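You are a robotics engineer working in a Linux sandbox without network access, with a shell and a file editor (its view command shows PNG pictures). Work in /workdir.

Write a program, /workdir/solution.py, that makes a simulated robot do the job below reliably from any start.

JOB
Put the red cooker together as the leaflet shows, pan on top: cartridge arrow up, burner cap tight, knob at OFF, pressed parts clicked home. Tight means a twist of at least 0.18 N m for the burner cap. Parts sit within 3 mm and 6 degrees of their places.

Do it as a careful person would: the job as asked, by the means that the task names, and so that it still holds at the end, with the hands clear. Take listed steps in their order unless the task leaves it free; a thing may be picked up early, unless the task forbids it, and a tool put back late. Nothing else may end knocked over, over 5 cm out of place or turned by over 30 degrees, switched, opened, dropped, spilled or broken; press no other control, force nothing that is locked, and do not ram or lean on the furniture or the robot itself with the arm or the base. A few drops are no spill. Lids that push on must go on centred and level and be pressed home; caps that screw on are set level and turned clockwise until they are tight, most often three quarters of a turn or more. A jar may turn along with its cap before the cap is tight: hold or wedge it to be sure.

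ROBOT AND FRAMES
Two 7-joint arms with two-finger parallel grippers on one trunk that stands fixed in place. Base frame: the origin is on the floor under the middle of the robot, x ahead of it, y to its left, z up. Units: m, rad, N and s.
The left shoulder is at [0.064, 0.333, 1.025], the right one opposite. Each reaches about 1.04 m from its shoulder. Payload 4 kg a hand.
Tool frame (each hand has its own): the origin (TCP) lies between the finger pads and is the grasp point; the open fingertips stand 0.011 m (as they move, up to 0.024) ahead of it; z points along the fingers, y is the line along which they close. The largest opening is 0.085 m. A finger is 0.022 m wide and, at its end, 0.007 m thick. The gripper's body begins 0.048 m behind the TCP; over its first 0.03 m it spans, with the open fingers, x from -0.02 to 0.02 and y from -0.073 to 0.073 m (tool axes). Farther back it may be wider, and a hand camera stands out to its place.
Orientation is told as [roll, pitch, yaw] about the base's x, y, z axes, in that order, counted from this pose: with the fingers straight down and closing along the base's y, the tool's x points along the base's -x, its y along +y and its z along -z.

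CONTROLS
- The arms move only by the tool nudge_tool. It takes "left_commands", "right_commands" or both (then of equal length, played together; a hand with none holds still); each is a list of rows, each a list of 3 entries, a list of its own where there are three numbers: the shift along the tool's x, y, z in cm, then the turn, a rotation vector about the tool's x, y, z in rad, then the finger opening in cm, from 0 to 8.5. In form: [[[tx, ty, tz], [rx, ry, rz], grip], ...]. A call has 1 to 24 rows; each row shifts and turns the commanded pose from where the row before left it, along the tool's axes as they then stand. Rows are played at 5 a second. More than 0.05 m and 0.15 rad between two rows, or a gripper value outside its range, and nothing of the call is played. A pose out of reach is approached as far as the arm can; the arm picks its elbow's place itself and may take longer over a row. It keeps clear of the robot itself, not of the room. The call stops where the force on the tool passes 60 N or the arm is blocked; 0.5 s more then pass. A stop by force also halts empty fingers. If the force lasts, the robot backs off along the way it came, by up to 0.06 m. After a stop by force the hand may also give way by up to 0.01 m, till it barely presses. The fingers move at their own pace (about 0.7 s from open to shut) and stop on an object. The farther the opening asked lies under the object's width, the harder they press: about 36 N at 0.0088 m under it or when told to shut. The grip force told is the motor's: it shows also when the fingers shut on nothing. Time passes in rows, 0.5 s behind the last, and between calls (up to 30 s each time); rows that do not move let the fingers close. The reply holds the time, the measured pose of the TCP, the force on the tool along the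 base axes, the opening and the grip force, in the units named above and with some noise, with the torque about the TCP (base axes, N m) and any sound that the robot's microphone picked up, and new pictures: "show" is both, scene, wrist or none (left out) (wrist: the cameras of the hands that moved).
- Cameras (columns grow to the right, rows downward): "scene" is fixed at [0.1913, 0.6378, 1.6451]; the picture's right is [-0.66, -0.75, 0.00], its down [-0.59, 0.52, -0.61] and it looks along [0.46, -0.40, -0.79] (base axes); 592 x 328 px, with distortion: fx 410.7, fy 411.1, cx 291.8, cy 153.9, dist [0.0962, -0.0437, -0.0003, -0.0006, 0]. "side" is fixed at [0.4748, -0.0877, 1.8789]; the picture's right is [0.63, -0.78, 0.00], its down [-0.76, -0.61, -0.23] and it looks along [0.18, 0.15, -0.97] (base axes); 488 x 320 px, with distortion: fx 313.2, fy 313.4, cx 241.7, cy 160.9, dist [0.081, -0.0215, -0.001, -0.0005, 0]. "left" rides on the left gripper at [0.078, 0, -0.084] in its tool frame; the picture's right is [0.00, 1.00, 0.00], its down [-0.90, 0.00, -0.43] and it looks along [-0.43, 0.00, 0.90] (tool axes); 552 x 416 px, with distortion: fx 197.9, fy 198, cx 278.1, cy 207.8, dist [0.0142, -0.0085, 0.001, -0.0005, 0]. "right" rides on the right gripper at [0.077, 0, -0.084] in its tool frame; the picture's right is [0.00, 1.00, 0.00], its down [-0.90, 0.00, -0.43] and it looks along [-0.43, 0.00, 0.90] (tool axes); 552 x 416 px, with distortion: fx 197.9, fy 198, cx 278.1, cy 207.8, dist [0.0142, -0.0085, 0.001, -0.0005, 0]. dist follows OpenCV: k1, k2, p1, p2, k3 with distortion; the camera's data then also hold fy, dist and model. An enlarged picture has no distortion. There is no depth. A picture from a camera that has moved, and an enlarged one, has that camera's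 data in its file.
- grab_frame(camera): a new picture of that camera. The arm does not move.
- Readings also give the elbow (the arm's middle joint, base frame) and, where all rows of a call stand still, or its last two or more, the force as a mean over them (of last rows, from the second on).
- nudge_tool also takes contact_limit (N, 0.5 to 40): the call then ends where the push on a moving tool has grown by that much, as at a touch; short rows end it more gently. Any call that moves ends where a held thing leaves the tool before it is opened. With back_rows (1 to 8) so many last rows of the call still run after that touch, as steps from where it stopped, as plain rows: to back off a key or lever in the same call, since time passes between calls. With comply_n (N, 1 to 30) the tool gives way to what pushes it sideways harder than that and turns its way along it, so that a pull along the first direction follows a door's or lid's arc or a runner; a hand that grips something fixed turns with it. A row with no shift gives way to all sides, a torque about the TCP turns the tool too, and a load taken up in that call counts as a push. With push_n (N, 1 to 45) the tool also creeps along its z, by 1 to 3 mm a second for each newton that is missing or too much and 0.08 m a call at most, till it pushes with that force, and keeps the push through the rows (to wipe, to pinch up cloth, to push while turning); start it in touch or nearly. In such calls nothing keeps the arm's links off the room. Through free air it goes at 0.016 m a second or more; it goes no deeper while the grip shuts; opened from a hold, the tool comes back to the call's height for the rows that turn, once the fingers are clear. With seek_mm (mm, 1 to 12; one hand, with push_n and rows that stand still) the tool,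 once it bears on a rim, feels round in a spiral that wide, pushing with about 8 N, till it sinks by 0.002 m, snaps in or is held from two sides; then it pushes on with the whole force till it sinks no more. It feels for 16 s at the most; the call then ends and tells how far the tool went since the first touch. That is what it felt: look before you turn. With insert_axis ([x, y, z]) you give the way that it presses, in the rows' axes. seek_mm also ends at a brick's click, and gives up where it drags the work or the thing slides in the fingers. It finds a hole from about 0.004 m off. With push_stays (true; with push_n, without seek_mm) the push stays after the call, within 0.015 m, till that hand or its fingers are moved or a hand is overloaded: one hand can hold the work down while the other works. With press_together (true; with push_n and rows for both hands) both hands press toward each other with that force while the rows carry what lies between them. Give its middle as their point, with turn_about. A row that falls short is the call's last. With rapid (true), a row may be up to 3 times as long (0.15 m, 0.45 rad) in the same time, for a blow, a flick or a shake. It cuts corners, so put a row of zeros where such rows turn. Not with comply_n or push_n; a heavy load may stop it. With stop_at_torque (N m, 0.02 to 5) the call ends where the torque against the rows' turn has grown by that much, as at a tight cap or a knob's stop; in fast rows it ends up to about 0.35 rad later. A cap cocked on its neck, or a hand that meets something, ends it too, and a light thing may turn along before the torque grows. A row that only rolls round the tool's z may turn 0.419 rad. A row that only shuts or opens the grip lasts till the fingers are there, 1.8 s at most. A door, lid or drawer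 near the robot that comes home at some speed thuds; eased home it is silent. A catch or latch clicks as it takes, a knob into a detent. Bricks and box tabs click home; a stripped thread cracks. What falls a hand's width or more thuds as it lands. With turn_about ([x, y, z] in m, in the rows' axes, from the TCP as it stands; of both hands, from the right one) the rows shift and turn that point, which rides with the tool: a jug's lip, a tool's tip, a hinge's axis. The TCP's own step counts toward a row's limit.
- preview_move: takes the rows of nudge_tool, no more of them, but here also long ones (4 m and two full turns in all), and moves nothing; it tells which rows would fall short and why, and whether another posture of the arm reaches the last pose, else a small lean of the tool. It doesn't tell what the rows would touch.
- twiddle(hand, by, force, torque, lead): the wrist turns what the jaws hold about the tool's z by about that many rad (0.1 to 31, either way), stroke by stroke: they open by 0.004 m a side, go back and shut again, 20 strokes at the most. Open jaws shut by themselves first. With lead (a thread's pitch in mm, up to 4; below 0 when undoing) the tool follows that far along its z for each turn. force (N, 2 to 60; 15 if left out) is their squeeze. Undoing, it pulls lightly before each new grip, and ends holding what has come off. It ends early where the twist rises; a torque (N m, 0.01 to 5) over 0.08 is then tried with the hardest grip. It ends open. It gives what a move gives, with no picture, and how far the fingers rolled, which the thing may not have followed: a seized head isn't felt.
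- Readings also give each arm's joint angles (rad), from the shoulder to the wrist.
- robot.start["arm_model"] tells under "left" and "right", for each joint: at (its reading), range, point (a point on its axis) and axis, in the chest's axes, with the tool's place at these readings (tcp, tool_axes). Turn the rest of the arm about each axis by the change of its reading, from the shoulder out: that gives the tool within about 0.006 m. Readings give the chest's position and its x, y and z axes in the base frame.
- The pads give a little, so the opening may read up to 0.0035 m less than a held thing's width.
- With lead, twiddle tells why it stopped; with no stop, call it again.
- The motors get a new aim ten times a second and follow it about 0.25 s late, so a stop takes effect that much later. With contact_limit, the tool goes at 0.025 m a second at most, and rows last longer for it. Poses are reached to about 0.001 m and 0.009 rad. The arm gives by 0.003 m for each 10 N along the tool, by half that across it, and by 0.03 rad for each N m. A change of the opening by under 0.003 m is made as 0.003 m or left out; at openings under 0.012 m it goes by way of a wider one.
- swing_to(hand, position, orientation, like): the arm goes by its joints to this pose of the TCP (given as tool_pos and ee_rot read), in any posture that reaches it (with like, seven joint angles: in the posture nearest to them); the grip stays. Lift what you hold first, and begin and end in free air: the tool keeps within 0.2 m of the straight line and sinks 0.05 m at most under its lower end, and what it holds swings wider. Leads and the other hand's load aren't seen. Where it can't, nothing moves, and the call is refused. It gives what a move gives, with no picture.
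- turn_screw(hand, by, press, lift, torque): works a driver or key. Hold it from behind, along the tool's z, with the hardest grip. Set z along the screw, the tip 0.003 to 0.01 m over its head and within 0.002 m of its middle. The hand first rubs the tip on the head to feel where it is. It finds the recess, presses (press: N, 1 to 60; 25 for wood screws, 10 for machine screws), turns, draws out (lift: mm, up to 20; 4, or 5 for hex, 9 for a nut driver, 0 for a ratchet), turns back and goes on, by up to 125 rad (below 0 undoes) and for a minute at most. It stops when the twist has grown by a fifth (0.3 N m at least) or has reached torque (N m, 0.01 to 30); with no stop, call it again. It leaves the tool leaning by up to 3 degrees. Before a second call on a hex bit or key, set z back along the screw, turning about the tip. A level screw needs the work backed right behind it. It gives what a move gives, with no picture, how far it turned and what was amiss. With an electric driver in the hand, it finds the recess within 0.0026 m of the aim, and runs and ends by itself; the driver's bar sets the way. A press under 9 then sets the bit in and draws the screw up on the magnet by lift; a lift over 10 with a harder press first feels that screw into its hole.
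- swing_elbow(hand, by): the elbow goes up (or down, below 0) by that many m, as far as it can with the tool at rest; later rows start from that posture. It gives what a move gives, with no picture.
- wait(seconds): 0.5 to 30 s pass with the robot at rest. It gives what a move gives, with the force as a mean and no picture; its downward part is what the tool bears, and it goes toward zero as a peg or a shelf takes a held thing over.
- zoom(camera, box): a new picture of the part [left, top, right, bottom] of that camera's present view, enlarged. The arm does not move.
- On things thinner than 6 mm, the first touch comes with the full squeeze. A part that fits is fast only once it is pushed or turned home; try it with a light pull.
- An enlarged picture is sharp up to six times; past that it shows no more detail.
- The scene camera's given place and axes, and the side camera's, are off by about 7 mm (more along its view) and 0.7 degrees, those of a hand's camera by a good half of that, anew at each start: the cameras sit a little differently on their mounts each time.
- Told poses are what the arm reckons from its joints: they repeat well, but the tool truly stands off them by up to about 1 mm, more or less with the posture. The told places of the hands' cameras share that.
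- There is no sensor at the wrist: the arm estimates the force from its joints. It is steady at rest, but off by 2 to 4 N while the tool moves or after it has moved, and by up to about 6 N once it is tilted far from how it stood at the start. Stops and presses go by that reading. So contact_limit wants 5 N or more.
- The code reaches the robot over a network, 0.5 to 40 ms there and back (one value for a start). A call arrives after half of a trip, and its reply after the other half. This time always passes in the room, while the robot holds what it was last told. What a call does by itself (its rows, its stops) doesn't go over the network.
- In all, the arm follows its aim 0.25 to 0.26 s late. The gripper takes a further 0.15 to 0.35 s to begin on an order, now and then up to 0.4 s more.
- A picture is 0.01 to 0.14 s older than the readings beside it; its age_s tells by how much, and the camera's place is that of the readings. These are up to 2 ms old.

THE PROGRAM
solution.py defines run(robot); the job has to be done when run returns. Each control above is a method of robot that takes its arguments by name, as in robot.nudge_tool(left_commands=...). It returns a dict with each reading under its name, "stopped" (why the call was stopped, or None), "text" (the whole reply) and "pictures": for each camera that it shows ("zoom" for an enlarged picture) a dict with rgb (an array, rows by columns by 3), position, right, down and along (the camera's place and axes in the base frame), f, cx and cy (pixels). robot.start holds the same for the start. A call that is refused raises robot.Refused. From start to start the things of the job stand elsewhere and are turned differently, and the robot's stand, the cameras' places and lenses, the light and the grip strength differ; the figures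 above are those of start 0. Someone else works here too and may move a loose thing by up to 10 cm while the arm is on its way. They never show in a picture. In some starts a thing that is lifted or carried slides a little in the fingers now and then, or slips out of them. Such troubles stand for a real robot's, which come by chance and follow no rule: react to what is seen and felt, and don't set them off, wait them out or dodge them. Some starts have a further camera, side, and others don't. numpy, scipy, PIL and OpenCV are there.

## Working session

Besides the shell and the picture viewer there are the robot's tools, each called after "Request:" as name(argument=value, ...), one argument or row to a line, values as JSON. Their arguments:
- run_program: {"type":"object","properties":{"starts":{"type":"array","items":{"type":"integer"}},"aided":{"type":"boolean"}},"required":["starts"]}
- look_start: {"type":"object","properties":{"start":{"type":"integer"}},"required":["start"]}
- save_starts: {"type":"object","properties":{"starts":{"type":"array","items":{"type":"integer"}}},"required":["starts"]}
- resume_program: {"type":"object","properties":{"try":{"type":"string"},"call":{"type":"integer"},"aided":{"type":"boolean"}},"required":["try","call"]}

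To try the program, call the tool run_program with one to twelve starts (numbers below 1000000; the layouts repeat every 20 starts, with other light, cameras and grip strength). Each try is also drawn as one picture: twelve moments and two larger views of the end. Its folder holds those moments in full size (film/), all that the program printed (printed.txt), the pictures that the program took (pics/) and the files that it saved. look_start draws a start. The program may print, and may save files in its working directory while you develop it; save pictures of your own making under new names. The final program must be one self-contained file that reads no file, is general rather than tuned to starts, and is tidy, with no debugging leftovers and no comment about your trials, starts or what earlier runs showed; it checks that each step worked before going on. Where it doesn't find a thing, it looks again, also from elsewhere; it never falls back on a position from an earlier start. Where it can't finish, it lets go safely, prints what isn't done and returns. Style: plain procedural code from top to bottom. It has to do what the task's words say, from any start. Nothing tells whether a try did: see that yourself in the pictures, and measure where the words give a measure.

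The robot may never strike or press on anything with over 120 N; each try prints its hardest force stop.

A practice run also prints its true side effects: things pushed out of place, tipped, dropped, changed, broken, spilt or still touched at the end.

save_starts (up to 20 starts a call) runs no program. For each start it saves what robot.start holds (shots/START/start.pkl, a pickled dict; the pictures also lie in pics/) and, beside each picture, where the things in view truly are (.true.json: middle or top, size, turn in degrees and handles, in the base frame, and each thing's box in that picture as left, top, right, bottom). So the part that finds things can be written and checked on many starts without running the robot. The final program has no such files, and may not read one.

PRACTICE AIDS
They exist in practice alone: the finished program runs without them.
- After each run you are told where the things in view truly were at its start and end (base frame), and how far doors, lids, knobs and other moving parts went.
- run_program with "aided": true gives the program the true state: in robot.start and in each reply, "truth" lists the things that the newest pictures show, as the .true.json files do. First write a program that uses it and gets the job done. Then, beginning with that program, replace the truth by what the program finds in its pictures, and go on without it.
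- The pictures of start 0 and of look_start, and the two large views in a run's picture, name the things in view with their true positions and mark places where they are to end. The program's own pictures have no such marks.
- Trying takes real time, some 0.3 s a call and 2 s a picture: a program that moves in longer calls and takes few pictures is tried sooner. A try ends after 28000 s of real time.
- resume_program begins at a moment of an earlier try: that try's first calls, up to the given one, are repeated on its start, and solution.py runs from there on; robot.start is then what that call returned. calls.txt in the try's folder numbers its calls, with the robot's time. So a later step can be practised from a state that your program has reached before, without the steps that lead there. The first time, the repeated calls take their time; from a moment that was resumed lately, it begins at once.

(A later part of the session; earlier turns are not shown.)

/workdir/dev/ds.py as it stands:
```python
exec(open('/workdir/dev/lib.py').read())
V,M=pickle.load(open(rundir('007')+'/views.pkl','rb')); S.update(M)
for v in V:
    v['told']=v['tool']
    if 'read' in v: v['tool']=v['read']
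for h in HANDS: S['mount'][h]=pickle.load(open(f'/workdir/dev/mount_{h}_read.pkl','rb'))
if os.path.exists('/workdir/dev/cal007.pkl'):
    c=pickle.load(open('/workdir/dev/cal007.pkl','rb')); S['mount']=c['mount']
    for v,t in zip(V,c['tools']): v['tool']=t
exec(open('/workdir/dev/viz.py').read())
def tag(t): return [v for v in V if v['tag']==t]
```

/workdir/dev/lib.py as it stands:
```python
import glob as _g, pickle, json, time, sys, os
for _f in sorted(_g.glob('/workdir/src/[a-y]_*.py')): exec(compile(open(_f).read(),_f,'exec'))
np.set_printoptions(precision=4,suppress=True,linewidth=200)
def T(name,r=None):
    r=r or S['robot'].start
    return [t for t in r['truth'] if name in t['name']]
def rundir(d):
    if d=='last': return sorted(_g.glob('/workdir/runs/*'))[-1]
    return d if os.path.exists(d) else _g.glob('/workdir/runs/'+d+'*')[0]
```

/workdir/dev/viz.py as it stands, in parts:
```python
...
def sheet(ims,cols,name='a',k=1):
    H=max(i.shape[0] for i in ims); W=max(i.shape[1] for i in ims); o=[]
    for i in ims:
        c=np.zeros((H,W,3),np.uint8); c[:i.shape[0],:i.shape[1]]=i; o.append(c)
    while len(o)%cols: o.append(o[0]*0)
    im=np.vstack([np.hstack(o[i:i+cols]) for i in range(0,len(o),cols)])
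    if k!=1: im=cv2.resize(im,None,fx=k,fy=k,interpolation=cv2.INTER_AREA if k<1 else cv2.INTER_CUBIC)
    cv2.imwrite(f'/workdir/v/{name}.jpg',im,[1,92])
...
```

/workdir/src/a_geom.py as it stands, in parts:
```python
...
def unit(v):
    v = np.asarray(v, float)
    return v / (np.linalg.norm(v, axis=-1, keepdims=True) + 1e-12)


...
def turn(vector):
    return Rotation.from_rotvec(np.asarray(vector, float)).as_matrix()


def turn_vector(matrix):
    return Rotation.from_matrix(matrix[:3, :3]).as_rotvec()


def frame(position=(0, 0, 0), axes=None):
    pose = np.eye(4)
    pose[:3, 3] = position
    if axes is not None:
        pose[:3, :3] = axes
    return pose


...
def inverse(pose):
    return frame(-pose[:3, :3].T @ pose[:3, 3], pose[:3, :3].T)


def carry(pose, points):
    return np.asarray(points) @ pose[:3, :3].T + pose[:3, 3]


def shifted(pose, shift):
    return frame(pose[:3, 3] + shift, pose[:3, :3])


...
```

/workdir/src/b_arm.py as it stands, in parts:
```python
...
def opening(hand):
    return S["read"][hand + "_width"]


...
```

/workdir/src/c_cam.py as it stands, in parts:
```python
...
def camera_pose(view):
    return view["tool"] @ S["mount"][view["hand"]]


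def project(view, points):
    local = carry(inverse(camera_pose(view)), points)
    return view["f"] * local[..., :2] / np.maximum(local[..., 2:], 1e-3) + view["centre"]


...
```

View /workdir/v/a.jpg

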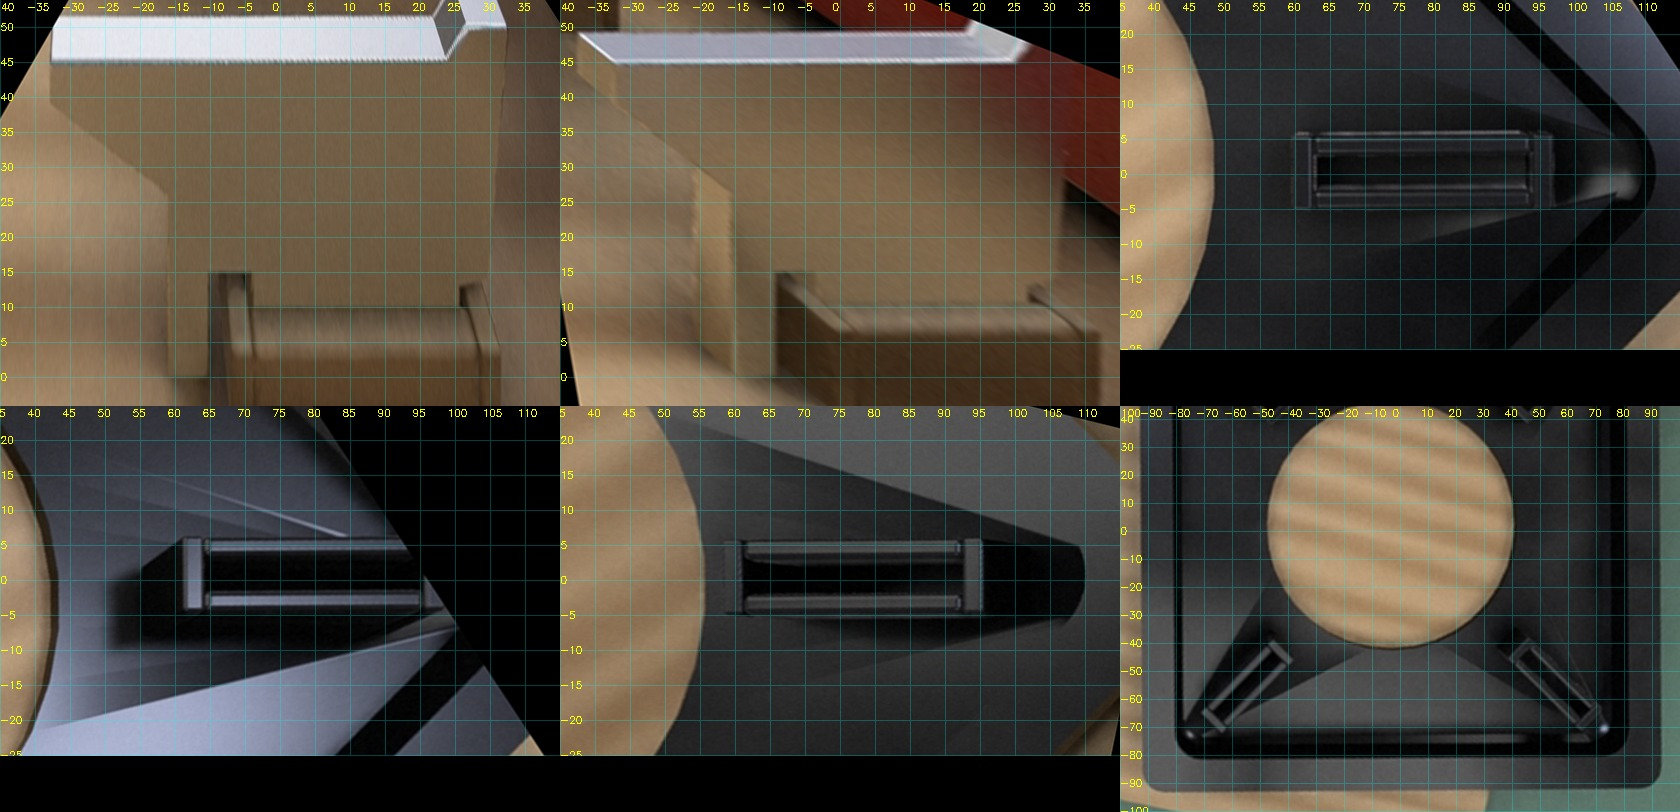

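View /workdir/v/b.jpg

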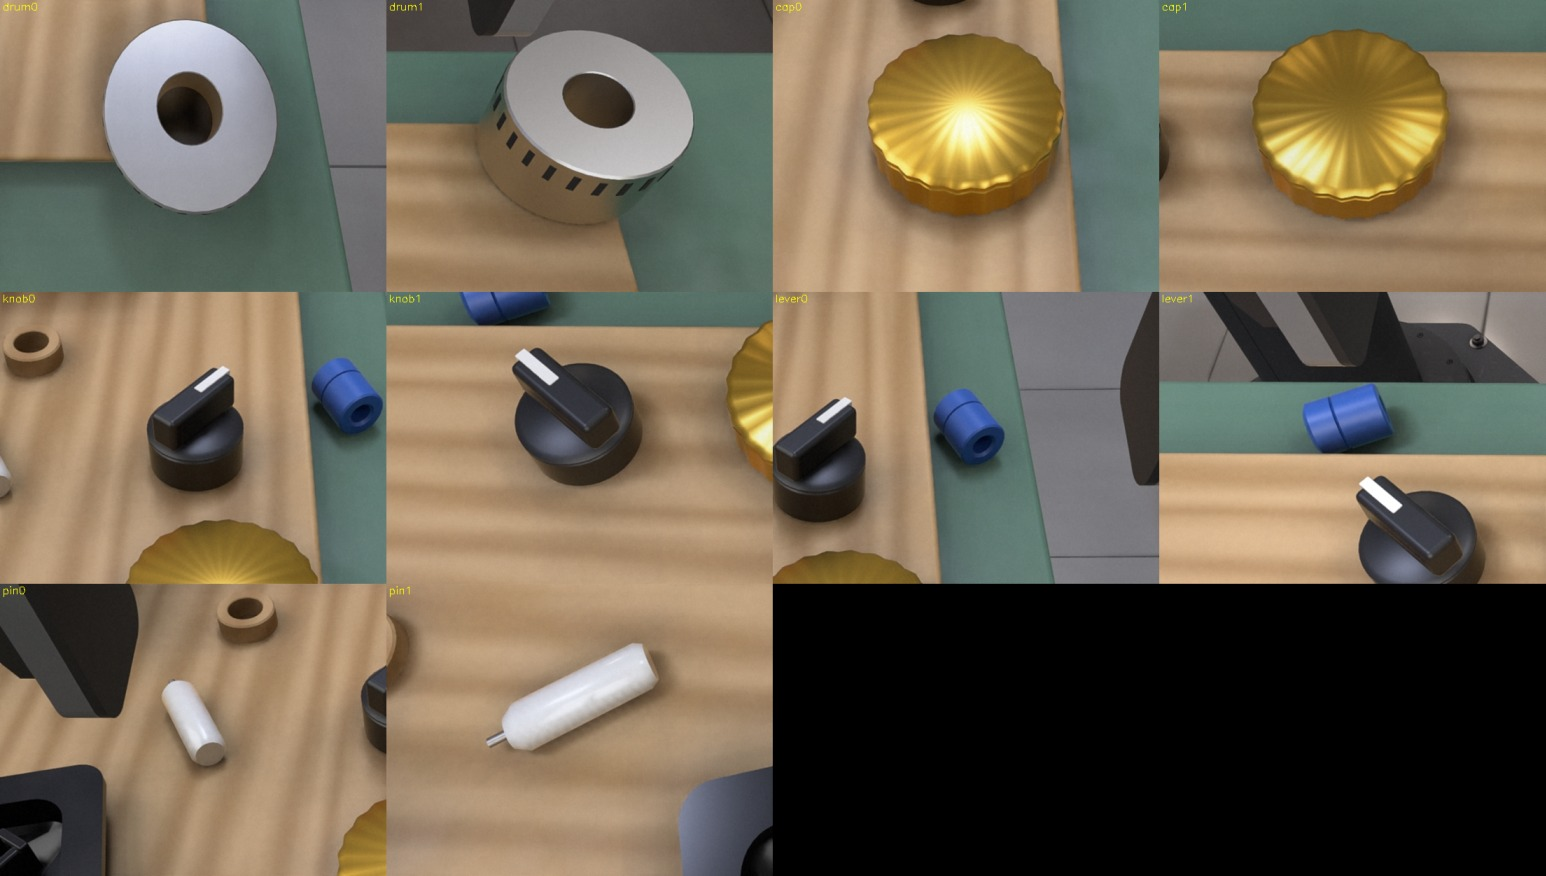

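```bash
cd /workdir
cat > src/d_shape.py <<'E'


# ---------------------------------------------------------------- shapes (mm)
# A shape is a list of pieces: convex solids, edge lines to look for, and cones whose outline is looked for.

def solid(corners):
    return [("solid", np.array(corners, float), None)]


def line(*points):
    return [("line", np.array(points, float), None)]


def loop(*points):
    return line(*points, points[0])


def circle(radius, z, sides=48):
    angles = np.arange(sides) * 2 * np.pi / sides
    return np.c_[radius * np.cos(angles), radius * np.sin(angles), np.full(sides, z)]


def rings(*profile):
    return [piece for radius, z in profile for piece in loop(*circle(radius, z))]


def outline(*profile):
    return [("cone", np.array([[0, 0, z0], [0, 0, z1]], float), (r0, r1))
            for (r0, z0), (r1, z1) in zip(profile, profile[1:])]


def turned(*profile):
    return solid(np.vstack([circle(radius, z, 16) for radius, z in profile]))


def block(xs, ys, zs):
    return solid(list(itertools.product(xs, ys, zs)))


def oblong(xs, ys, z):
    return loop((xs[0], ys[0], z), (xs[1], ys[0], z), (xs[1], ys[1], z), (xs[0], ys[1], z))


def sheet_metal(points, half):
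    return solid([(x, y, z) for x, z in points for y in (-half, half)])


def at(shape, position=(0, 0, 0), rotation=(0, 0, 0)):
    pose = frame(position, turn(np.array(rotation) * DEG))
    return [(kind, carry(pose, points), radii) for kind, points, radii in shape]


def round_about(shape, count, first=0):
    return [piece for k in range(count) for piece in at(shape, rotation=(0, 0, first + 360 * k / count))]


def surface_points(corners, spacing):
    hull, found = ConvexHull(corners), [corners]
    for a, b, c in corners[hull.simplices]:
        steps = int(max(np.linalg.norm(b - a), np.linalg.norm(c - a), np.linalg.norm(c - b)) / spacing) + 1
        u, v = np.mgrid[0:steps + 1, 0:steps + 1].reshape(2, -1, 1) / steps
        found.append((a + u * (b - a) + v * (c - a))[(u + v <= 1 + 1e-9)[:, 0]])
    found = np.vstack(found)
    return found[np.unique(np.round(found / spacing * 1.5), axis=0, return_index=True)[1]]


def model(shape, spacing):
    """Turn a shape into what fitting and clearance checks need, in metres."""
    planes, points, tangents, cones, cloud, corners = [], [], [], [], [], []
    for kind, data, radii in shape:
        if kind == "solid":
            planes.append(np.unique(np.round(ConvexHull(data * MM).equations, 6), axis=0))
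            cloud.append(surface_points(data * MM, 4 * MM))
            corners.append(data * MM)
        elif kind == "cone":
            count = int(np.linalg.norm(data[1] - data[0]) / spacing) + 1
            cones.append((data * MM, np.array(radii) * MM, (np.arange(count)[:, None] + 0.5) / count))
        else:
            run = np.r_[0, np.cumsum(np.linalg.norm(np.diff(data, axis=0), axis=1))]
            count = max(int(run[-1] / spacing), 12 if len(data) > 12 else 2)
            stops = (np.arange(count) + 0.5) / count * run[-1]
            points.append(np.array([np.interp(stops, run, column) for column in data.T]).T * MM)
            tangents.append(unit(np.diff(data, axis=0))[np.searchsorted(run, stops) - 1])
    corners = np.vstack(corners)
    middle = (corners.min(0) + corners.max(0)) / 2
    return {"planes": np.vstack(planes), "first": np.cumsum([0] + [len(p) for p in planes[:-1]]),
            "points": np.vstack(points or [np.zeros((0, 3))]), "tangents": np.vstack(tangents or [np.zeros((0, 3))]),
            "cones": cones, "cloud": np.vstack(cloud), "corners": corners[ConvexHull(corners).vertices],
            "middle": middle, "radius": np.linalg.norm(corners - middle, axis=1).max()}


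def finger_tip(width):
    """How far the finger tips stand ahead of the TCP at an opening."""
    return np.sqrt(0.05715 ** 2 - (width / 2 - 0.0048) ** 2) - 0.032


def hand_model(width):
    half, tip = width / 2 / MM, finger_tip(width) / MM
    finger = (block((-11, 11), (half, half + 7), (tip - 37.5, tip))
              + block((-7, 7), (half + 7, half + 14), (tip - 40, tip - 10))
              + solid([(x, y, z) for x in (-14, 14) for y, z in
                       ((half + 2, tip - 39), (half + 20, tip - 37), (half + 34, tip - 58), (66, -70), (6, -70))]))
    marks = [piece for y in (1, -1) for piece in
             loop(*[(11, y * (half + out), tip - back) for out, back in ((1, 0), (7, 0), (7, 37.5), (1, 37.5))])]
    return model(round_about(finger, 2) + block((-36, 36), (-42, 42), (-130, -62)) + marks, 2)
E
cat > src/e_parts.py <<'E'


# Part frames: z along the part's axis, from its foot. The case has x to its back and y to its left.
BURNER, SOCKET, LOCK_PEG, KNOB_PEG = (0, 55), (-36, 55), (-78, -66), (-78, -118)
PEG = turned((4, 60), (4, 71), (2.5, 74)) + outline((4, 60), (4, 71)) + rings((2.5, 74))
CASE = (block((-100, 100), (-42, 150), (3, 40))
        + block((-100, -86), (-42, 150), (3, 60)) + block((86, 100), (-42, 150), (3, 60))
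        + block((-86, 86), (142, 150), (3, 60)) + block((-86, 86), (-42, -32), (3, 60))
        + block((-100, -56), (-150, -42), (3, 60)) + block((93, 100), (-150, -42), (3, 60))
        + block((-56, 93), (-150, -142), (3, 37)) + block((-56, 93), (-150, -42), (3, 11))
        + line((93, -150, 60), (100, -150, 60), (100, 150, 60), (-100, 150, 60), (-100, -150, 60), (-56, -150, 60),
               (-56, -42, 60), (93, -42, 60), (93, -150, 60))
        + oblong((-86, 86), (-32, 142), 60) + oblong((-86, 86), (-32, 142), 40) + oblong((-100, 100), (-150, 150), 3)
        + [piece for x in (-100, 100) for y in (-150, 150) for piece in line((x, y, 3), (x, y, 60))]
        + at(turned((20, 40), (20, 44)) + turned((9, 44), (9, 67), (6.5, 71)) + turned((4, 71), (4, 83))
             + outline((9, 44), (9, 67)) + outline((4, 71), (4, 82)) + rings((20, 44), (6.5, 71), (3, 83)), (*BURNER, 0))
        + at(turned((8.5, 40), (8.5, 49)) + outline((8.5, 40), (8.5, 48)) + rings((8.3, 49)), (*SOCKET, 0))
        + at(PEG, (*LOCK_PEG, 0)) + at(PEG, (*KNOB_PEG, 0)))

PIN = (turned((4.8, 0), (6, 2), (6, 32), (3.5, 35)) + turned((1, 35), (1, 40))
       + outline((4.8, 0), (6, 2), (6, 32), (3.5, 35)) + outline((1, 35), (1, 40)) + rings((4.8, 0), (3.5, 35)))
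DRUM = turned((26, 0), (26, 26)) + outline((26, 0), (26, 25)) + rings((26, 0), (25.5, 26), (10, 26))
CAP = turned((27.5, 0), (27.5, 12), (3, 16)) + outline((27.5, 0), (27.5, 12)) + rings((27.5, 0), (27.5, 12))
LEVER = (turned((9, 0), (9, 24)) + outline((9, 0), (9, 24)) + rings((8.8, 0), (4.2, 0), (8.8, 24), (9, 15.5)))
KNOB = (turned((16, 0), (16, 14)) + outline((16, 0), (16, 14)) + rings((16, 0), (15.7, 14))
        + block((-16, 16), (-4.5, 4.5), (14, 28)) + oblong((-16, 16), (-4.5, 4.5), 28)
        + [piece for x in (-16, 16) for y in (-4.5, 4.5) for piece in line((x, y, 14), (x, y, 28))]
        + oblong((2, 16), (-1.5, 1.5), 28.2))

FLANGE = [(93, -86, 15), (93, 86, 15), (91, 91, 15), (86, 93, 15)]
PLATE = (round_about(solid([(80, -80, 13), (80, 80, 13), (80, -80, 15), (80, 80, 15), (93, -90, 13), (93, 90, 13),
                            (93, -90, 15), (93, 90, 15)]) + block((78, 83), (-80, 80), (0, 14)) + line(*FLANGE), 4)
         + round_about(solid([(r * np.cos(a), r * np.sin(a), z) for r in (48.5, 80) for a in (-0.2, 0.2) for z in (0, 2)]), 16)
         + round_about(block((60, 97), (-5.5, 5.5), (0, 12)), 4, 45) + rings((48, 2)))

PRONG_TOP = [(-33, 45), (24, 45), (27, 50), (33, 50)]
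PRONG_SIDE = [(-4, 0), (-4, 15), (-10, 15), (-10, 0), (-16, 0), (-16, 26), (-33, 39)] + PRONG_TOP + [(30, 15), (26, 15), (26, 0)]
PRONG = (sheet_metal([(-16, 15), (30, 15), (32.5, 45), (-16, 45)], 2) + sheet_metal([(-16, 26), (-16, 45), (-33, 45), (-33, 39)], 2)
         + sheet_metal([(24, 45), (27, 50), (33, 50), (32.5, 45)], 2)
         + block((-16, -10), (-2, 2), (0, 15)) + block((-4, 26), (-2, 2), (0, 15))
         + [piece for y in (-2, 2) for piece in loop(*[(x, y, z) for x, z in PRONG_SIDE])]
         + [piece for x, z in PRONG_TOP for piece in line((x, -2, z), (x, 2, z))])

CARTRIDGE = (turned((32.5, 0), (32.5, 104), (13, 121)) + turned((13, 121), (16, 127)) + turned((2, 127), (2, 135))
             + outline((32.5, 0), (32.5, 104), (13, 121)) + outline((2, 127), (2, 135))
             + rings((32.5, 0), (32.5, 4), (32.5, 100), (16, 127))
             + at(loop((0, -3, 5), (0, -3, 80), (0, -9, 80), (0, 0, 99), (0, 9, 80), (0, 3, 80), (0, 3, 5)), (32.5, 0, 0)))

HOOD = (block((-72.5, 72.5), (-51, 51), (24, 47)) + block((70, 72.5), (-51, 51), (0, 47))
        + block((-68, 72.5), (-51, -48), (0, 47)) + block((-68, 72.5), (48, 51), (0, 47))
        + block((-22, 22), (-7.5, 7.5), (47, 63)) + oblong((-22, 22), (-7.5, 7.5), 63) + oblong((-22, 22), (-7.5, 7.5), 47)
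        + oblong((-72.5, 72.5), (-51, 51), 47) + line((-68, -51, 0), (72.5, -51, 0), (72.5, 51, 0), (-68, 51, 0))
        + line((-72.5, -51, 24), (-72.5, 51, 24))
        + [piece for y in (-51, 51) for piece in line((72.5, y, 0), (72.5, y, 47))
           + line((-72.5, y, 47), (-72.5, y, 24), (-68, y, 24), (-68, y, 0))])

HANDLE_ROOT, HANDLE_RISE = (58, 0, 58), 17
PAN = (turned((53, 0), (54, 3))
       + round_about(solid([(r * np.cos(a), r * np.sin(a), z) for r, z in ((52, 0), (55, 0), (57, 65), (60, 65))
                            for a in (-np.pi / 16, np.pi / 16)]), 16)
       + rings((60, 65), (57, 65), (55, 0)) + outline((55, 0), (60, 65))
       + at(turned((6, 0), (9.5, 45), (9.5, 112)) + outline((6, 0), (9.5, 45), (9.5, 112)) + rings((9.5, 112)),
            HANDLE_ROOT, (0, 90 - HANDLE_RISE, 0)))

MODELS = {"case": model(CASE, 5), "pin": model(PIN, 1.5), "drum": model(DRUM, 3), "cap": model(CAP, 3),
          "plate": model(PLATE, 5), "prong": model(PRONG, 2), "cartridge": model(CARTRIDGE, 4), "hood": model(HOOD, 4),
          "lever": model(LEVER, 1.5), "knob": model(KNOB, 2), "pan": model(PAN, 5)}
E
cat > src/f_fit.py <<'E'


# ---------------------------------------------------------------- fitting shapes to pictures

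HAND_MODELS = {}


def hand_in(view):
    key = round(view["opening"] / MM * 4)
    if key not in HAND_MODELS:
        HAND_MODELS[key] = hand_model(key * MM / 4)
    return HAND_MODELS[key], view["tool"]


def hidden(points, eye, shape, pose):
    """Which points the shape hides from the eye."""
    back = inverse(pose)
    eye, points = carry(back, eye), carry(back, points)
    way = unit(eye - points)
    along = np.maximum(((shape["middle"] - points) * way).sum(1, keepdims=True), 0)
    near = np.linalg.norm(points + along * way - shape["middle"], axis=1) < shape["radius"]
    covered = np.zeros(len(points), bool)
    if near.any():
        normals, offsets = shape["planes"][:, :3], shape["planes"][:, 3] + 0.25 * MM
        start = points[near] @ normals.T + offsets
        rate = eye @ normals.T + offsets - start
        share = -start / np.where(abs(rate) < 1e-9, 1e-9, rate)
        enter = np.maximum.reduceat(np.where(rate <= -1e-9, share, 0.004), shape["first"], axis=1)
        leave = np.minimum.reduceat(np.where(rate > -1e-9, share, 1), shape["first"], axis=1)
        covered[near] = (enter < leave).any(1)
    return covered


def edge_points(shape, pose, eye):
    """Points and tangents of the shape's lines and of its cones' outlines as seen from the eye."""
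    points, tangents = [shape["points"]], [shape["tangents"]]
    local = carry(inverse(pose), eye)
    for ends, radii, shares in shape["cones"]:
        length = np.linalg.norm(ends[1] - ends[0])
        axis = (ends[1] - ends[0]) / length
        height = (local - ends[0]) @ axis
        across = local - ends[0] - height * axis
        cosine = (radii[0] + (radii[1] - radii[0]) * height / length) / (np.linalg.norm(across) + 1e-9)
        if abs(cosine) < 0.95:
            for side in (-1, 1):
                out = cosine * unit(across) + side * np.sqrt(1 - cosine ** 2) * np.cross(axis, unit(across))
                a, b = ends + radii[:, None] * out
                points.append(a + shares * (b - a))
                tangents.append(np.tile(unit(b - a), (len(shares), 1)))
    return carry(pose, np.vstack(points)), np.vstack(tangents) @ pose[:3, :3].T


def seen_edges(view, shape, pose, others=()):
    """The edge points in plain sight, their pixels, and their normals in the picture."""
    camera = camera_pose(view)
    points, tangents = edge_points(shape, pose, camera[:3, 3])
    pixels = project(view, points)
    keep = ((pixels > 4) & (pixels < np.array(view["rgb"].shape[1::-1]) - 5)).all(1)
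    keep &= (points - camera[:3, 3]) @ camera[:3, 2] > 0.02
    keep &= np.linalg.norm(np.cross(tangents, unit(points - camera[:3, 3])), axis=1) > 0.2
    for other in [(shape, pose), *others] + ([] if shape is hand_in(view)[0] else [hand_in(view)]):
        keep[keep] = ~hidden(points[keep], camera[:3, 3], *other)
    along = unit(project(view, points[keep] + 1e-4 * tangents[keep]) - pixels[keep])
    return points[keep], pixels[keep], along[:, ::-1] * [1, -1]


def sample(image, pixels):
    flat = np.asarray(pixels, np.float32).reshape(len(pixels), -1, 2)
    values = cv2.remap(image, flat, None, cv2.INTER_LINEAR, borderMode=cv2.BORDER_REPLICATE)
    return values.reshape(*np.shape(pixels)[:-1], -1)


def shades(view):
    if "shades" not in view:
        view["shades"] = np.log(cv2.GaussianBlur(view["rgb"].astype(np.float32), (0, 0), 0.8) + 25)
    return view["shades"]


def edges_across(view, pixels, normals, reach):
    """Offsets and strengths (0 to 1) of the best few picture edges along each normal."""
    steps = np.arange(-reach - 2, reach + 3)
    along = normals[:, None, None, ::-1] * [1, -1] * np.array([-3, -1.5, 0, 1.5, 3])[:, None]
    grid = pixels[:, None, None] + normals[:, None, None] * steps[:, None, None] + along
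    profile = sample(shades(view), grid).mean(2)
    slope = np.linalg.norm(profile[:, 2:] - profile[:, :-2], axis=2)
    before, middle, after = slope[:, :-2], slope[:, 1:-1], slope[:, 2:]
    peaks = np.where((middle >= before) & (middle > after), middle, 0)
    offsets = steps[2:-2] + 0.5 * (before - after) / np.minimum(before - 2 * middle + after, -1e-6) * (peaks > 0)
    best = np.argsort(-peaks, axis=1)[:, :6]
    peaks = np.take_along_axis(peaks, best, 1)
    return np.take_along_axis(offsets, best, 1), peaks ** 2 / (peaks ** 2 + 0.1 ** 2)


def measure_edges(view, shape, pose, others, reach):
    """Edge candidates in metres across each model edge, and the direction in which each is measured."""
    points, pixels, normals = seen_edges(view, shape, pose, others)
    if len(points) < 6:
        return None
    camera = camera_pose(view)
    local = carry(inverse(camera), points)
    scale = view["f"] / local[:, 2]
    offsets, strengths = edges_across(view, pixels, normals, int(np.clip(reach * scale.mean(), 4, 40)))
    ways = np.c_[normals, -(normals * local[:, :2]).sum(1) / local[:, 2]] @ camera[:3, :3].T
    return {"points": points, "ways": ways, "offsets": offsets / scale[:, None], "strengths": strengths, "pixel": 1 / scale}


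def solve_edges(measures, slopes, weight, prior, reach):
    """The change of the unknowns that brings most model edges onto picture edges."""
    offsets, strengths, pixel = (np.concatenate([m[key] for m in measures]) for key in ("offsets", "strengths", "pixel"))
    slopes, change = np.vstack(slopes), np.zeros(len(prior))
    share = np.concatenate([np.full(len(m["pixel"]), min(1, 40 / len(m["pixel"]))) for m in measures])
    for width in reach * np.array([0.5, 0.4, 0.3, 0.22, 0.16, 0.12, 0.09, 0.07]):
        blur = np.maximum(width, np.hypot(pixel, 0.15 * MM))
        miss = offsets - (slopes @ change)[:, None]
        belief = strengths * np.exp(-0.5 * (miss / blur[:, None]) ** 2)
        total = belief.sum(1)
        trust = share * total / (total + 0.15) / (pixel ** 2 + (0.2 * MM) ** 2)
        pull = (belief * miss).sum(1) / (total + 1e-12)
        change += np.linalg.solve((slopes.T * trust) @ slopes + weight, slopes.T @ (trust * pull) - weight @ (prior + change))
    return change


def agreement(measure):
    blur = np.hypot(1.2 * measure["pixel"], 0.35 * MM)[:, None]
    return (measure["strengths"] * np.exp(-0.5 * (measure["offsets"] / blur) ** 2)).max(1)


def fit(shape, pose, views, slack, others=(), reaches=(6, 3, 1.5), axes=np.eye(3), anchor=None):
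    """Refine a pose on the views' edges. `slack` gives its leeway from `anchor` along and about `axes` (mm, degrees).

    Earlier views may shift a little against the last, as the arm's readings do. Returns the pose and a score.
    """
    anchor = pose if anchor is None else anchor
    leeway = np.r_[np.multiply(slack, [MM] * 3 + [DEG] * 3), np.full(3 * len(views) - 3, 0.8 * MM), np.full(3, 1e-6)]
    weight, drift = np.diag(leeway ** -2.0), np.zeros((len(views), 3))

    def measured(reach):
        found = [(k, measure_edges(view, shape, shifted(pose, drift[k]), others, reach)) for k, view in enumerate(views)]
        return [(k, measure) for k, measure in found if measure]

    for reach in reaches:
        middle, found, slopes = carry(pose, shape["middle"]), measured(reach * MM), []
        if not found:
            return pose, 0.0
        for k, measure in found:
            slope = np.zeros((len(measure["ways"]), len(leeway)))
            slope[:, :6] = np.c_[measure["ways"] @ axes, np.cross(measure["points"] - middle, measure["ways"]) @ axes]
            slope[:, 6 + 3 * k:9 + 3 * k] = measure["ways"]
            slopes.append(slope)
        prior = np.r_[(middle - carry(anchor, shape["middle"])) @ axes, turn_vector(pose @ inverse(anchor)) @ axes, drift.ravel()]
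        change = solve_edges([measure for _, measure in found], slopes, weight, prior, reach * MM)
        pose = frame(middle + axes @ change[:3], turn(axes @ change[3:6])) @ frame(-middle) @ pose
        drift += change[6:].reshape(-1, 3)
    scores = [agreement(measure) for _, measure in measured(1.5 * MM)]
    return pose, float(np.concatenate(scores + [np.zeros(5)]).mean())
E
cat >> dev/viz.py <<'E'
def over(v,items,t='',others=(),k=1,crop=None):
    im=v['rgb'][:,:,::-1].copy()
    if k!=1: im=cv2.resize(im,None,fx=k,fy=k,interpolation=cv2.INTER_CUBIC)
    allp=[]
    for sh,P in items:
        sh=MODELS[sh] if isinstance(sh,str) else sh
        pts,px,n=seen_edges(v,sh,P,others); allp.append(px)
        for p in (px+0.5)*k-0.5: cv2.circle(im,tuple(int(round(c*8)) for c in p),7,(0,255,0),-1,cv2.LINE_AA,3)
    if crop and len(np.vstack(allp)):
        a=np.vstack(allp)*k; c=(a.min(0)+a.max(0))/2; r=max((a.max(0)-a.min(0)).max()*0.62,30)
        im=cv2.warpAffine(im,np.array([[crop/2/r,0,crop/2-c[0]*crop/2/r],[0,crop/2/r,crop/2-c[1]*crop/2/r]]),(crop,crop),flags=cv2.INTER_AREA)
    cv2.putText(im,str(t),(3,14),0,0.45,(0,255,255),1); return im
def ps(P): return np.r_[P[:3,3]*1e3,Rotation.from_matrix(P[:3,:3]).as_euler('xyz')/DEG].round(1)
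E
cat > dev/t1.py <<'E'
exec(open('/workdir/dev/ds.py').read())
C=frame([0.685,0.075,0.752]); o=[]
for i,v in enumerate(tag('case')+tag('rcase')):
    t=time.time(); P,s=fit(MODELS['case'],C,[v],[10,10,10,2,2,2],reaches=(8,4,2,1.5)); print(i,ps(inverse(C)@P),round(s,2),round(time.time()-t,2))
    if i in(0,4,5,7,9,13): o.append(over(v,[('case',P)],i))
sheet(o,3)
E
python3 dev/t1.py
```

```text
0 [ 0.1  0.1  0.1 -0.7 -0.1  0. ] 0.63 0.06
1 [-0.2  0.3  1.3 -0.5  0.1 -0.2] 0.65 0.03
2 [-0.5 -0.6  1.1 -1.4 -0.1 -0. ] 0.62 0.03
3 [ 0.6  0.3  0.1 -0.5 -0.4  0. ] 0.72 0.03
4 [-0.5 -0.5  0.2 -0.4 -0.1 -0.1] 0.7 0.03
5 [-0.9 -0.3  0.3  0.4  0.1 -0. ] 0.69 0.03
6 [-0.9 -1.1  0.  -0.5 -0.3 -0.6] 0.68 0.03
7 [-1.4 -0.7  1.7 -0.9  0.   0. ] 0.73 0.03
8 [-0.5 -0.5  0.8  0.3 -0.   0. ] 0.68 0.04
9 [-1.1  0.2 -0.9 -0.2  0.6 -0.2] 0.71 0.03
10 [-2.  -0.7 -1.2 -0.2  0.5 -0.1] 0.65 0.03
11 [-0.4 -0.   0.1 -0.4  0.2 -0. ] 0.7 0.03
12 [-1.7  5.2 -1.5  0.  -0.1 -0. ] 0.43 0.03
13 [-2.5  6.8 -3.7 -0.3 -0.2  0.3] 0.49 0.02
14 [-2.8  1.9  2.5 -0.5 -2.4  0.9] 0.35 0.04
15 [-3.1  3.5  1.9  0.  -0.3  0.6] 0.42 0.03
16 [10.2  1.2 -4.9  1.6 -1.2 -3.6] 0.4 0.02
17 [-4.4 -0.1  3.8  1.   0.3  0.8] 0.49 0.04
18 [-4.1 -0.4  2.9  1.3 -0.9  0.6] 0.38 0.02
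19 [ 0.8  1.7  3.5  0.2 -1.6  0.3] 0.44 0.03
20 [-1.4  7.3 -2.4  0.3 -0.  -0.3] 0.39 0.02
```

View /workdir/v/a.jpg

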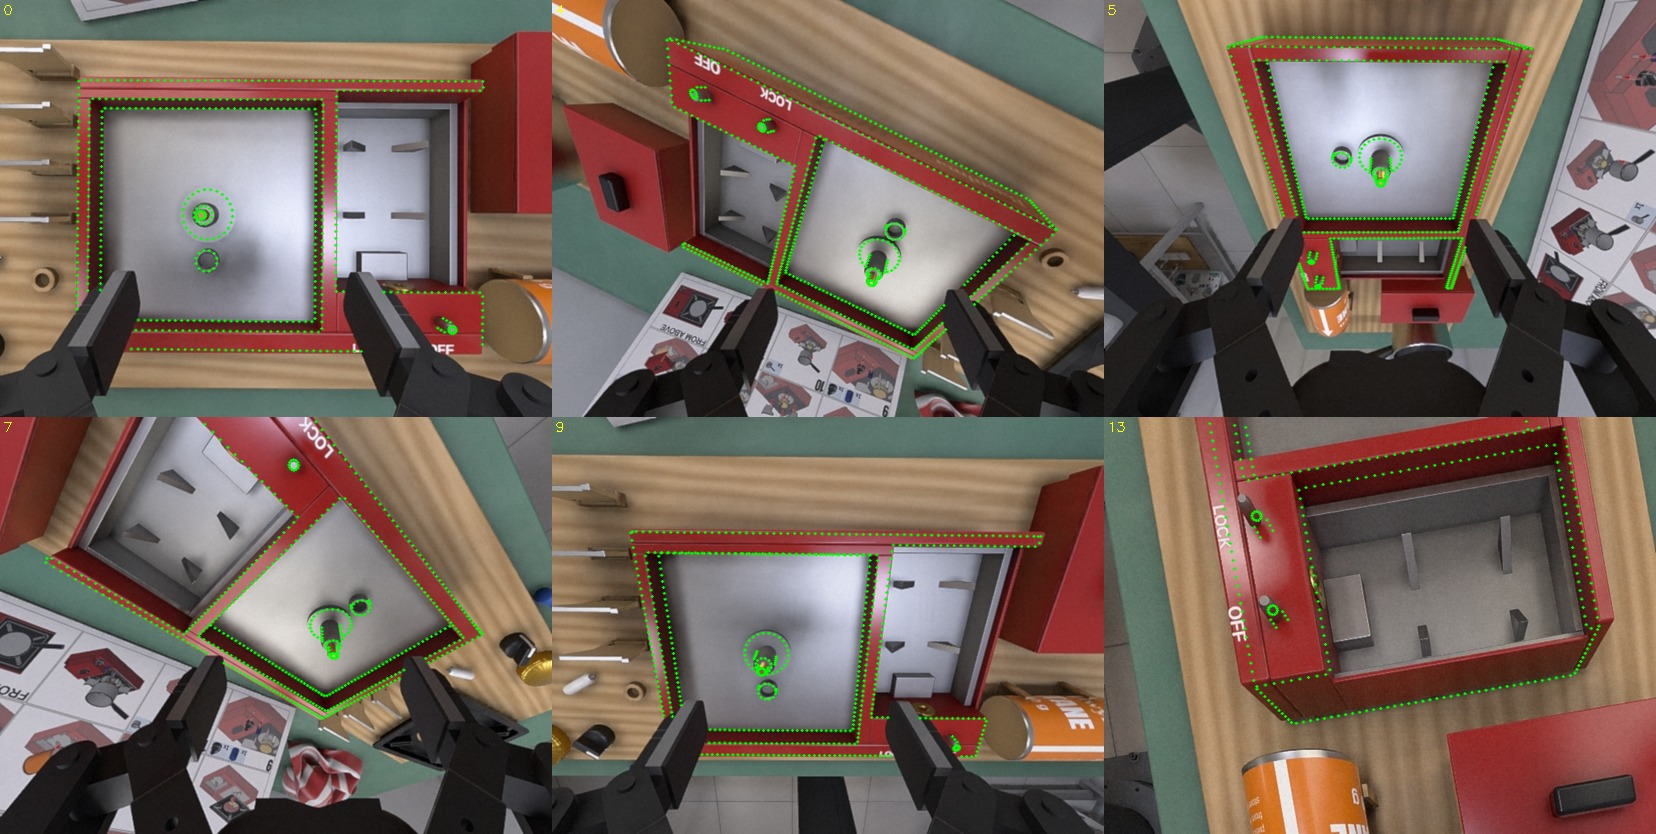

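```bash
cd /workdir; cat > dev/refine.py <<'E'
import re
def shape_with(name,vals):
    src=open('/workdir/src/e_parts.py').read()
    # chunk: blank-line separated block(s) that define name
    src=src[:src.index('MODELS =')]
    def sub(m):
        v=float(m.group(0)); return repr(float(vals[v])) if v in vals else m.group(0)
    stm=re.split(r'\n(?=[A-Z])',src); out=[]
    for s in stm:
        head=s.split('=')[0]
        if any(re.search(r'\b'+n+r'\b',head) for n in USES[name]): s=re.sub(r'(?<![\w.])\d+\.?\d*(?![\w.])',sub,s)
        out.append(s)
    g=dict(globals()); exec('\n'.join(out),g); return g[name.upper()]
USES={'case':['CASE','PEG','BURNER'],'pin':['PIN'],'drum':['DRUM'],'cap':['CAP'],'lever':['LEVER'],'knob':['KNOB'],'plate':['PLATE','FLANGE'],'prong':['PRONG','PRONG_TOP','PRONG_SIDE'],'cartridge':['CARTRIDGE'],'hood':['HOOD'],'pan':['PAN','HANDLE_ROOT']}
SP={'case':5,'pin':1.5,'drum':3,'cap':3,'plate':5,'prong':2,'cartridge':4,'hood':4,'lever':1.5,'knob':2,'pan':5}
def refine(objs,free,reaches,camslack=(1.0,3),mountslack=(5,8),dimslack=3):
    """objs: list of [name,pose,views,slack]; free: name->list of literals"""
    vals={n:{float(v):float(v) for v in free.get(n,[])} for n in set(o[0] for o in objs)}
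    groups={}
    for o in objs:
        for v in o[2]: groups.setdefault(v['read'].tobytes(),[]).append(v)
    gi={k:i for i,k in enumerate(groups)}
    keys=[(n,k) for n in vals for k in vals[n]]
    no=6*len(objs); ng=6*len(gi); N=no+ng+12+len(keys)
    lee=np.r_[np.concatenate([np.multiply(o[3],[MM]*3+[DEG]*3) for o in objs]),np.tile(np.repeat(camslack,3),len(gi))*MM,np.tile(np.repeat(mountslack,3),2)*MM,np.full(len(keys),dimslack*MM)]
    x=np.zeros(N); sp0=surface_points; globals()['surface_points']=lambda c,s:c
    D={}
    for n,k in keys:
        D[n,k]=[model(shape_with(n,{**vals[n],k:k+e}),SP[n]*1.0137) for e in(0,)]
    for reach in reaches:
        mod={n:model(shape_with(n,vals[n]),SP[n]*1.0137) for n in vals}
        dm={(n,k):model(shape_with(n,{**vals[n],k:vals[n][k]+1e-4}),SP[n]*1.0137) for n,k in keys}
        ms=[];sl=[];sc={}
        for oi,(n,P,vs,_) in enumerate(objs):
            for v in vs:
                m=measure_edges(v,mod[n],P,[(mod[o[0]],o[1]) for j,o in enumerate(objs) if j!=oi],reach*MM)
                if not m: continue
                sc.setdefault(n,[]).append(agreement(m).mean())
                J=np.zeros((len(m['ways']),N)); w=m['ways']; X=m['points']; C=camera_pose(v)
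                J[:,6*oi:6*oi+6]=np.c_[w,np.cross(X-P[:3,3],w)]
                g=no+6*gi[v['read'].tobytes()]; J[:,g:g+6]=-np.c_[w,np.cross(X-v['tool'][:3,3],w)]
                g=no+ng+6*HANDS.index(v['hand']); J[:,g:g+6]=-np.c_[w@C[:3,:3],np.cross(X-C[:3,3],w)@C[:3,:3]]
                A=edge_points(mod[n],P,C[:3,3])[0]; idx=np.argmin(((X[:,None]-A[None])**2).sum(2),1)
                for j,(n2,k) in enumerate(keys):
                    if n2==n:
                        B=edge_points(dm[n,k],P,C[:3,3])[0]
                        if B.shape==A.shape: J[:,no+ng+12+j]=((B-A)[idx]*w).sum(1)/1e-7
                ms.append(m); sl.append(J)
        d=solve_edges(ms,sl,np.diag(lee**-2.0),x,reach*MM); x+=d
        for oi,o in enumerate(objs): o[1]=frame(o[1][:3,3]+d[6*oi:6*oi+3],turn(d[6*oi+3:6*oi+6])@o[1][:3,:3])
        for k,i in gi.items():
            e=d[no+6*i:no+6*i+6]
            for v in V:
                if 'read' in v and v['read'].tobytes()==k: v['tool']=frame(v['tool'][:3,3]+e[:3],turn(e[3:])@v['tool'][:3,:3])
        for i,h in enumerate(HANDS): e=d[no+ng+6*i:no+ng+6*i+6]; S['mount'][h]=S['mount'][h]@frame(e[:3],turn(e[3:]))
        for j,(n,k) in enumerate(keys): vals[n][k]+=d[no+ng+12+j]/MM
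    globals()['surface_points']=sp0
    for n in vals: print(n,np.round(np.mean(sc[n]),2),' '.join(f'{k:g}>{v:.1f}' for k,v in vals[n].items()))
    for o in objs: print(o[0],ps(o[1]))
    return mod
E
sed -i 's/(-100, 100)/(-102, 102)/g; s/block((-100, -86)/block((-102, -86)/; s/block((86, 100)/block((86, 102)/; s/block((-100, -56)/block((-102, -56)/; s/block((93, 100)/block((93, 102)/; s/(100, -150, 60), (100, 150, 60), (-100, 150, 60), (-100, -150, 60)/(102, -150, 60), (102, 150, 60), (-102, 150, 60), (-102, -150, 60)/; s/rings((20, 44), (6.5, 71), (3, 83))/rings((20, 44), (6.5, 71), (3.1, 83))/; s/PEG = turned((4, 60), (4, 71), (2.5, 74)) + outline((4, 60), (4, 71))/PEG = turned((3.9, 60), (3.9, 70), (2.5, 74)) + outline((3.9, 60), (3.9, 70))/; s/(-78, -66), (-78, -118)/(-79, -66), (-78, -118)/' src/e_parts.py
cat > dev/t2.py <<'E'
exec(open('/workdir/dev/ds.py').read()); exec(open('/workdir/dev/refine.py').read())
for v in V: v['tool']=v.get('read',v['told'])
S['mount']['right']=S['told_mount']['right']@frame(np.array([-5,0,-3])*MM,turn([0.004,0.002,-0.009]))
C=frame([0.685,0.075,0.752])
objs=[['case',C,sum([tag(t) for t in('case','well','post','bay','pegs','rcase')],[]),[1,1,.3,.05,.05,.5]],
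 ['hood',frame([0.76,-0.165,0.752],turn(EZ*np.pi)),tag('hood'),[1,1,.3,.05,.05,.5]]]
refine(objs,{},(15,12,10,8,6,4))
mod=refine(objs,{'case':[102,86,142,32,42,56,93,60,40,3,20,44,9,71,6.5,3.1,83,4,8.5,8.3,49,55,36,79,66,78,118,3.9,2.5,74],'hood':[47,63,22,7.5,24,68,51,72.5]},(6,4,3,2,1.5,1.5))
for h in HANDS: print(h,ps(inverse(S['told_mount'][h])@S['mount'][h]))
seen=set()
for v in V:
    if v['tag'] in('case','rcase'): print(v['hand'],ps(inverse(v['read'])@v['tool']),ps(inverse(v['told'])@v['tool']))
pickle.dump({'mount':S['mount'],'tools':[v['tool'] for v in V]},open('/workdir/dev/cal007.pkl','wb'))
sheet([over(tag(t)[i],[(mod['case'],objs[0][1]),(mod['hood'],objs[1][1])],t) for t,i in(('post',5),('pegs',4),('bay',11),('rcase',1),('hood',7),('hood',4))],3)
E
time python3 dev/t2.py
```

```text
case 0.64 
hood 0.78 
case [684.8  75.4 752.6  -0.1  -0.   -0. ]
hood [ 760.4 -165.7  751.5   -0.    -0.  -179.9]
case 0.79 102>101.7 86>85.9 142>140.9 32>30.8 42>42.0 56>56.4 93>92.5 60>60.2 40>38.7 3>6.5 20>22.3 44>39.7 9>8.9 71>71.2 6.5>4.0 3.1>3.9 83>80.9 4>3.9 8.5>7.4 8.3>8.7 49>48.5 55>55.1 36>36.5 79>79.4 66>65.6 78>77.1 118>117.2 3.9>3.9 2.5>2.5 74>74.0
hood 0.81 47>46.9 63>61.3 22>21.5 7.5>7.6 24>24.3 68>70.0 51>50.8 72.5>72.3
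case [684.9  75.1 752.6  -0.1  -0.    0. ]
hood [ 760.2 -165.7  751.6    0.    -0.  -179.9]
left [-2.4 -3.8 -0.2  0.2  0.4 -0.6]
right [-5.   0.7  8.1  0.3  0.1 -0.2]
left [-0.3 -0.3  0.3 -0.   0.   0.1] [ 0.9 -1.1  0.6  0.1 -0.1  0.1]
left [-0.8 -0.4  0.  -0.   0.  -0.1] [-0.4 -1.8 -0.3 -0.1 -0.   0. ]
left [ 0.6  0.5  0.4  0.2 -0.2 -0. ] [ 1.6  1.   0.2  0.2 -0.2  0.1]
left [-0.8 -0.2  0.   0.   0.  -0. ] [ 0.1 -0.9  0.4  0.1 -0.1  0.1]
left [-0.3  0.5 -0.1  0.   0.1 -0.1] [-0.4  0.   0.  -0.1 -0.   0.1]
left [ 0.5  0.1  0.  -0.1 -0.   0.1] [ 1.8  0.7 -0.2 -0.1  0.   0.1]
left [ 0.6  0.3 -0.1 -0.1 -0.2 -0.1] [ 1.1  0.9  0.  -0.2 -0.1  0. ]
left [-0.2  0.3  0.1  0.1  0.   0. ] [-0.2 -0.6 -0.1  0.  -0.1  0.1]
left [ 0.7 -0.1 -0.7 -0.   0.2  0.1] [ 1.9  0.7 -0.9 -0.   0.1  0.1]
left [-0.  -0.4  0.2  0.  -0.  -0. ] [ 2.  -0.9  0.3  0.  -0.2  0.1]
left [ 0.3  0.1 -0.1  0.1  0.1  0. ] [ 2.3  0.2 -0.3  0.1 -0.   0.1]
left [-0.2 -0.4 -0.1 -0.1 -0.  -0. ] [ 1.4 -1.7 -0.1 -0.1 -0.1  0.1]
right [-0.5  0.8  0.5 -0.  -0.  -0. ] [ 0.6  1.   0.7  0.1 -0.1 -0. ]
right [-0.5  0.7  0.4  0.1 -0.2 -0. ] [ 0.2  1.2  0.5  0.3 -0.3 -0. ]
right [-0.  -0.4  1.   0.1 -0.2  0. ] [ 0.   0.1  1.4  0.1 -0.2  0. ]
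right [ 0.5 -0.4  1.5  0.2 -0.1 -0.1] [ 0.3 -0.5  1.8  0.1 -0.2 -0. ]
right [-0.7  0.4  0.9  0.1 -0.3  0. ] [-0.5  1.   0.9  0.1 -0.3  0. ]
right [ 0.6 -0.1  0.5 -0.   0.  -0.1] [ 1.  -0.4  0.8 -0.1 -0.1  0. ]
right [-0.3 -1.7 -5.9 -0.5  0.8  0.3] [-0.4 -1.2 -5.7 -0.6  0.8  0.3]
right [ 0.7 -0.2  0.8  0.2 -0.  -0. ] [ 0.9 -0.2  1.1  0.1 -0.1  0.1]
right [-0.1  0.9  0.8 -0.  -0.1 -0. ] [ 1.1  1.3  0.8  0.1 -0.3 -0. ]
real	0m20.686s
user	0m29.775s
sys	0m0.652s
```

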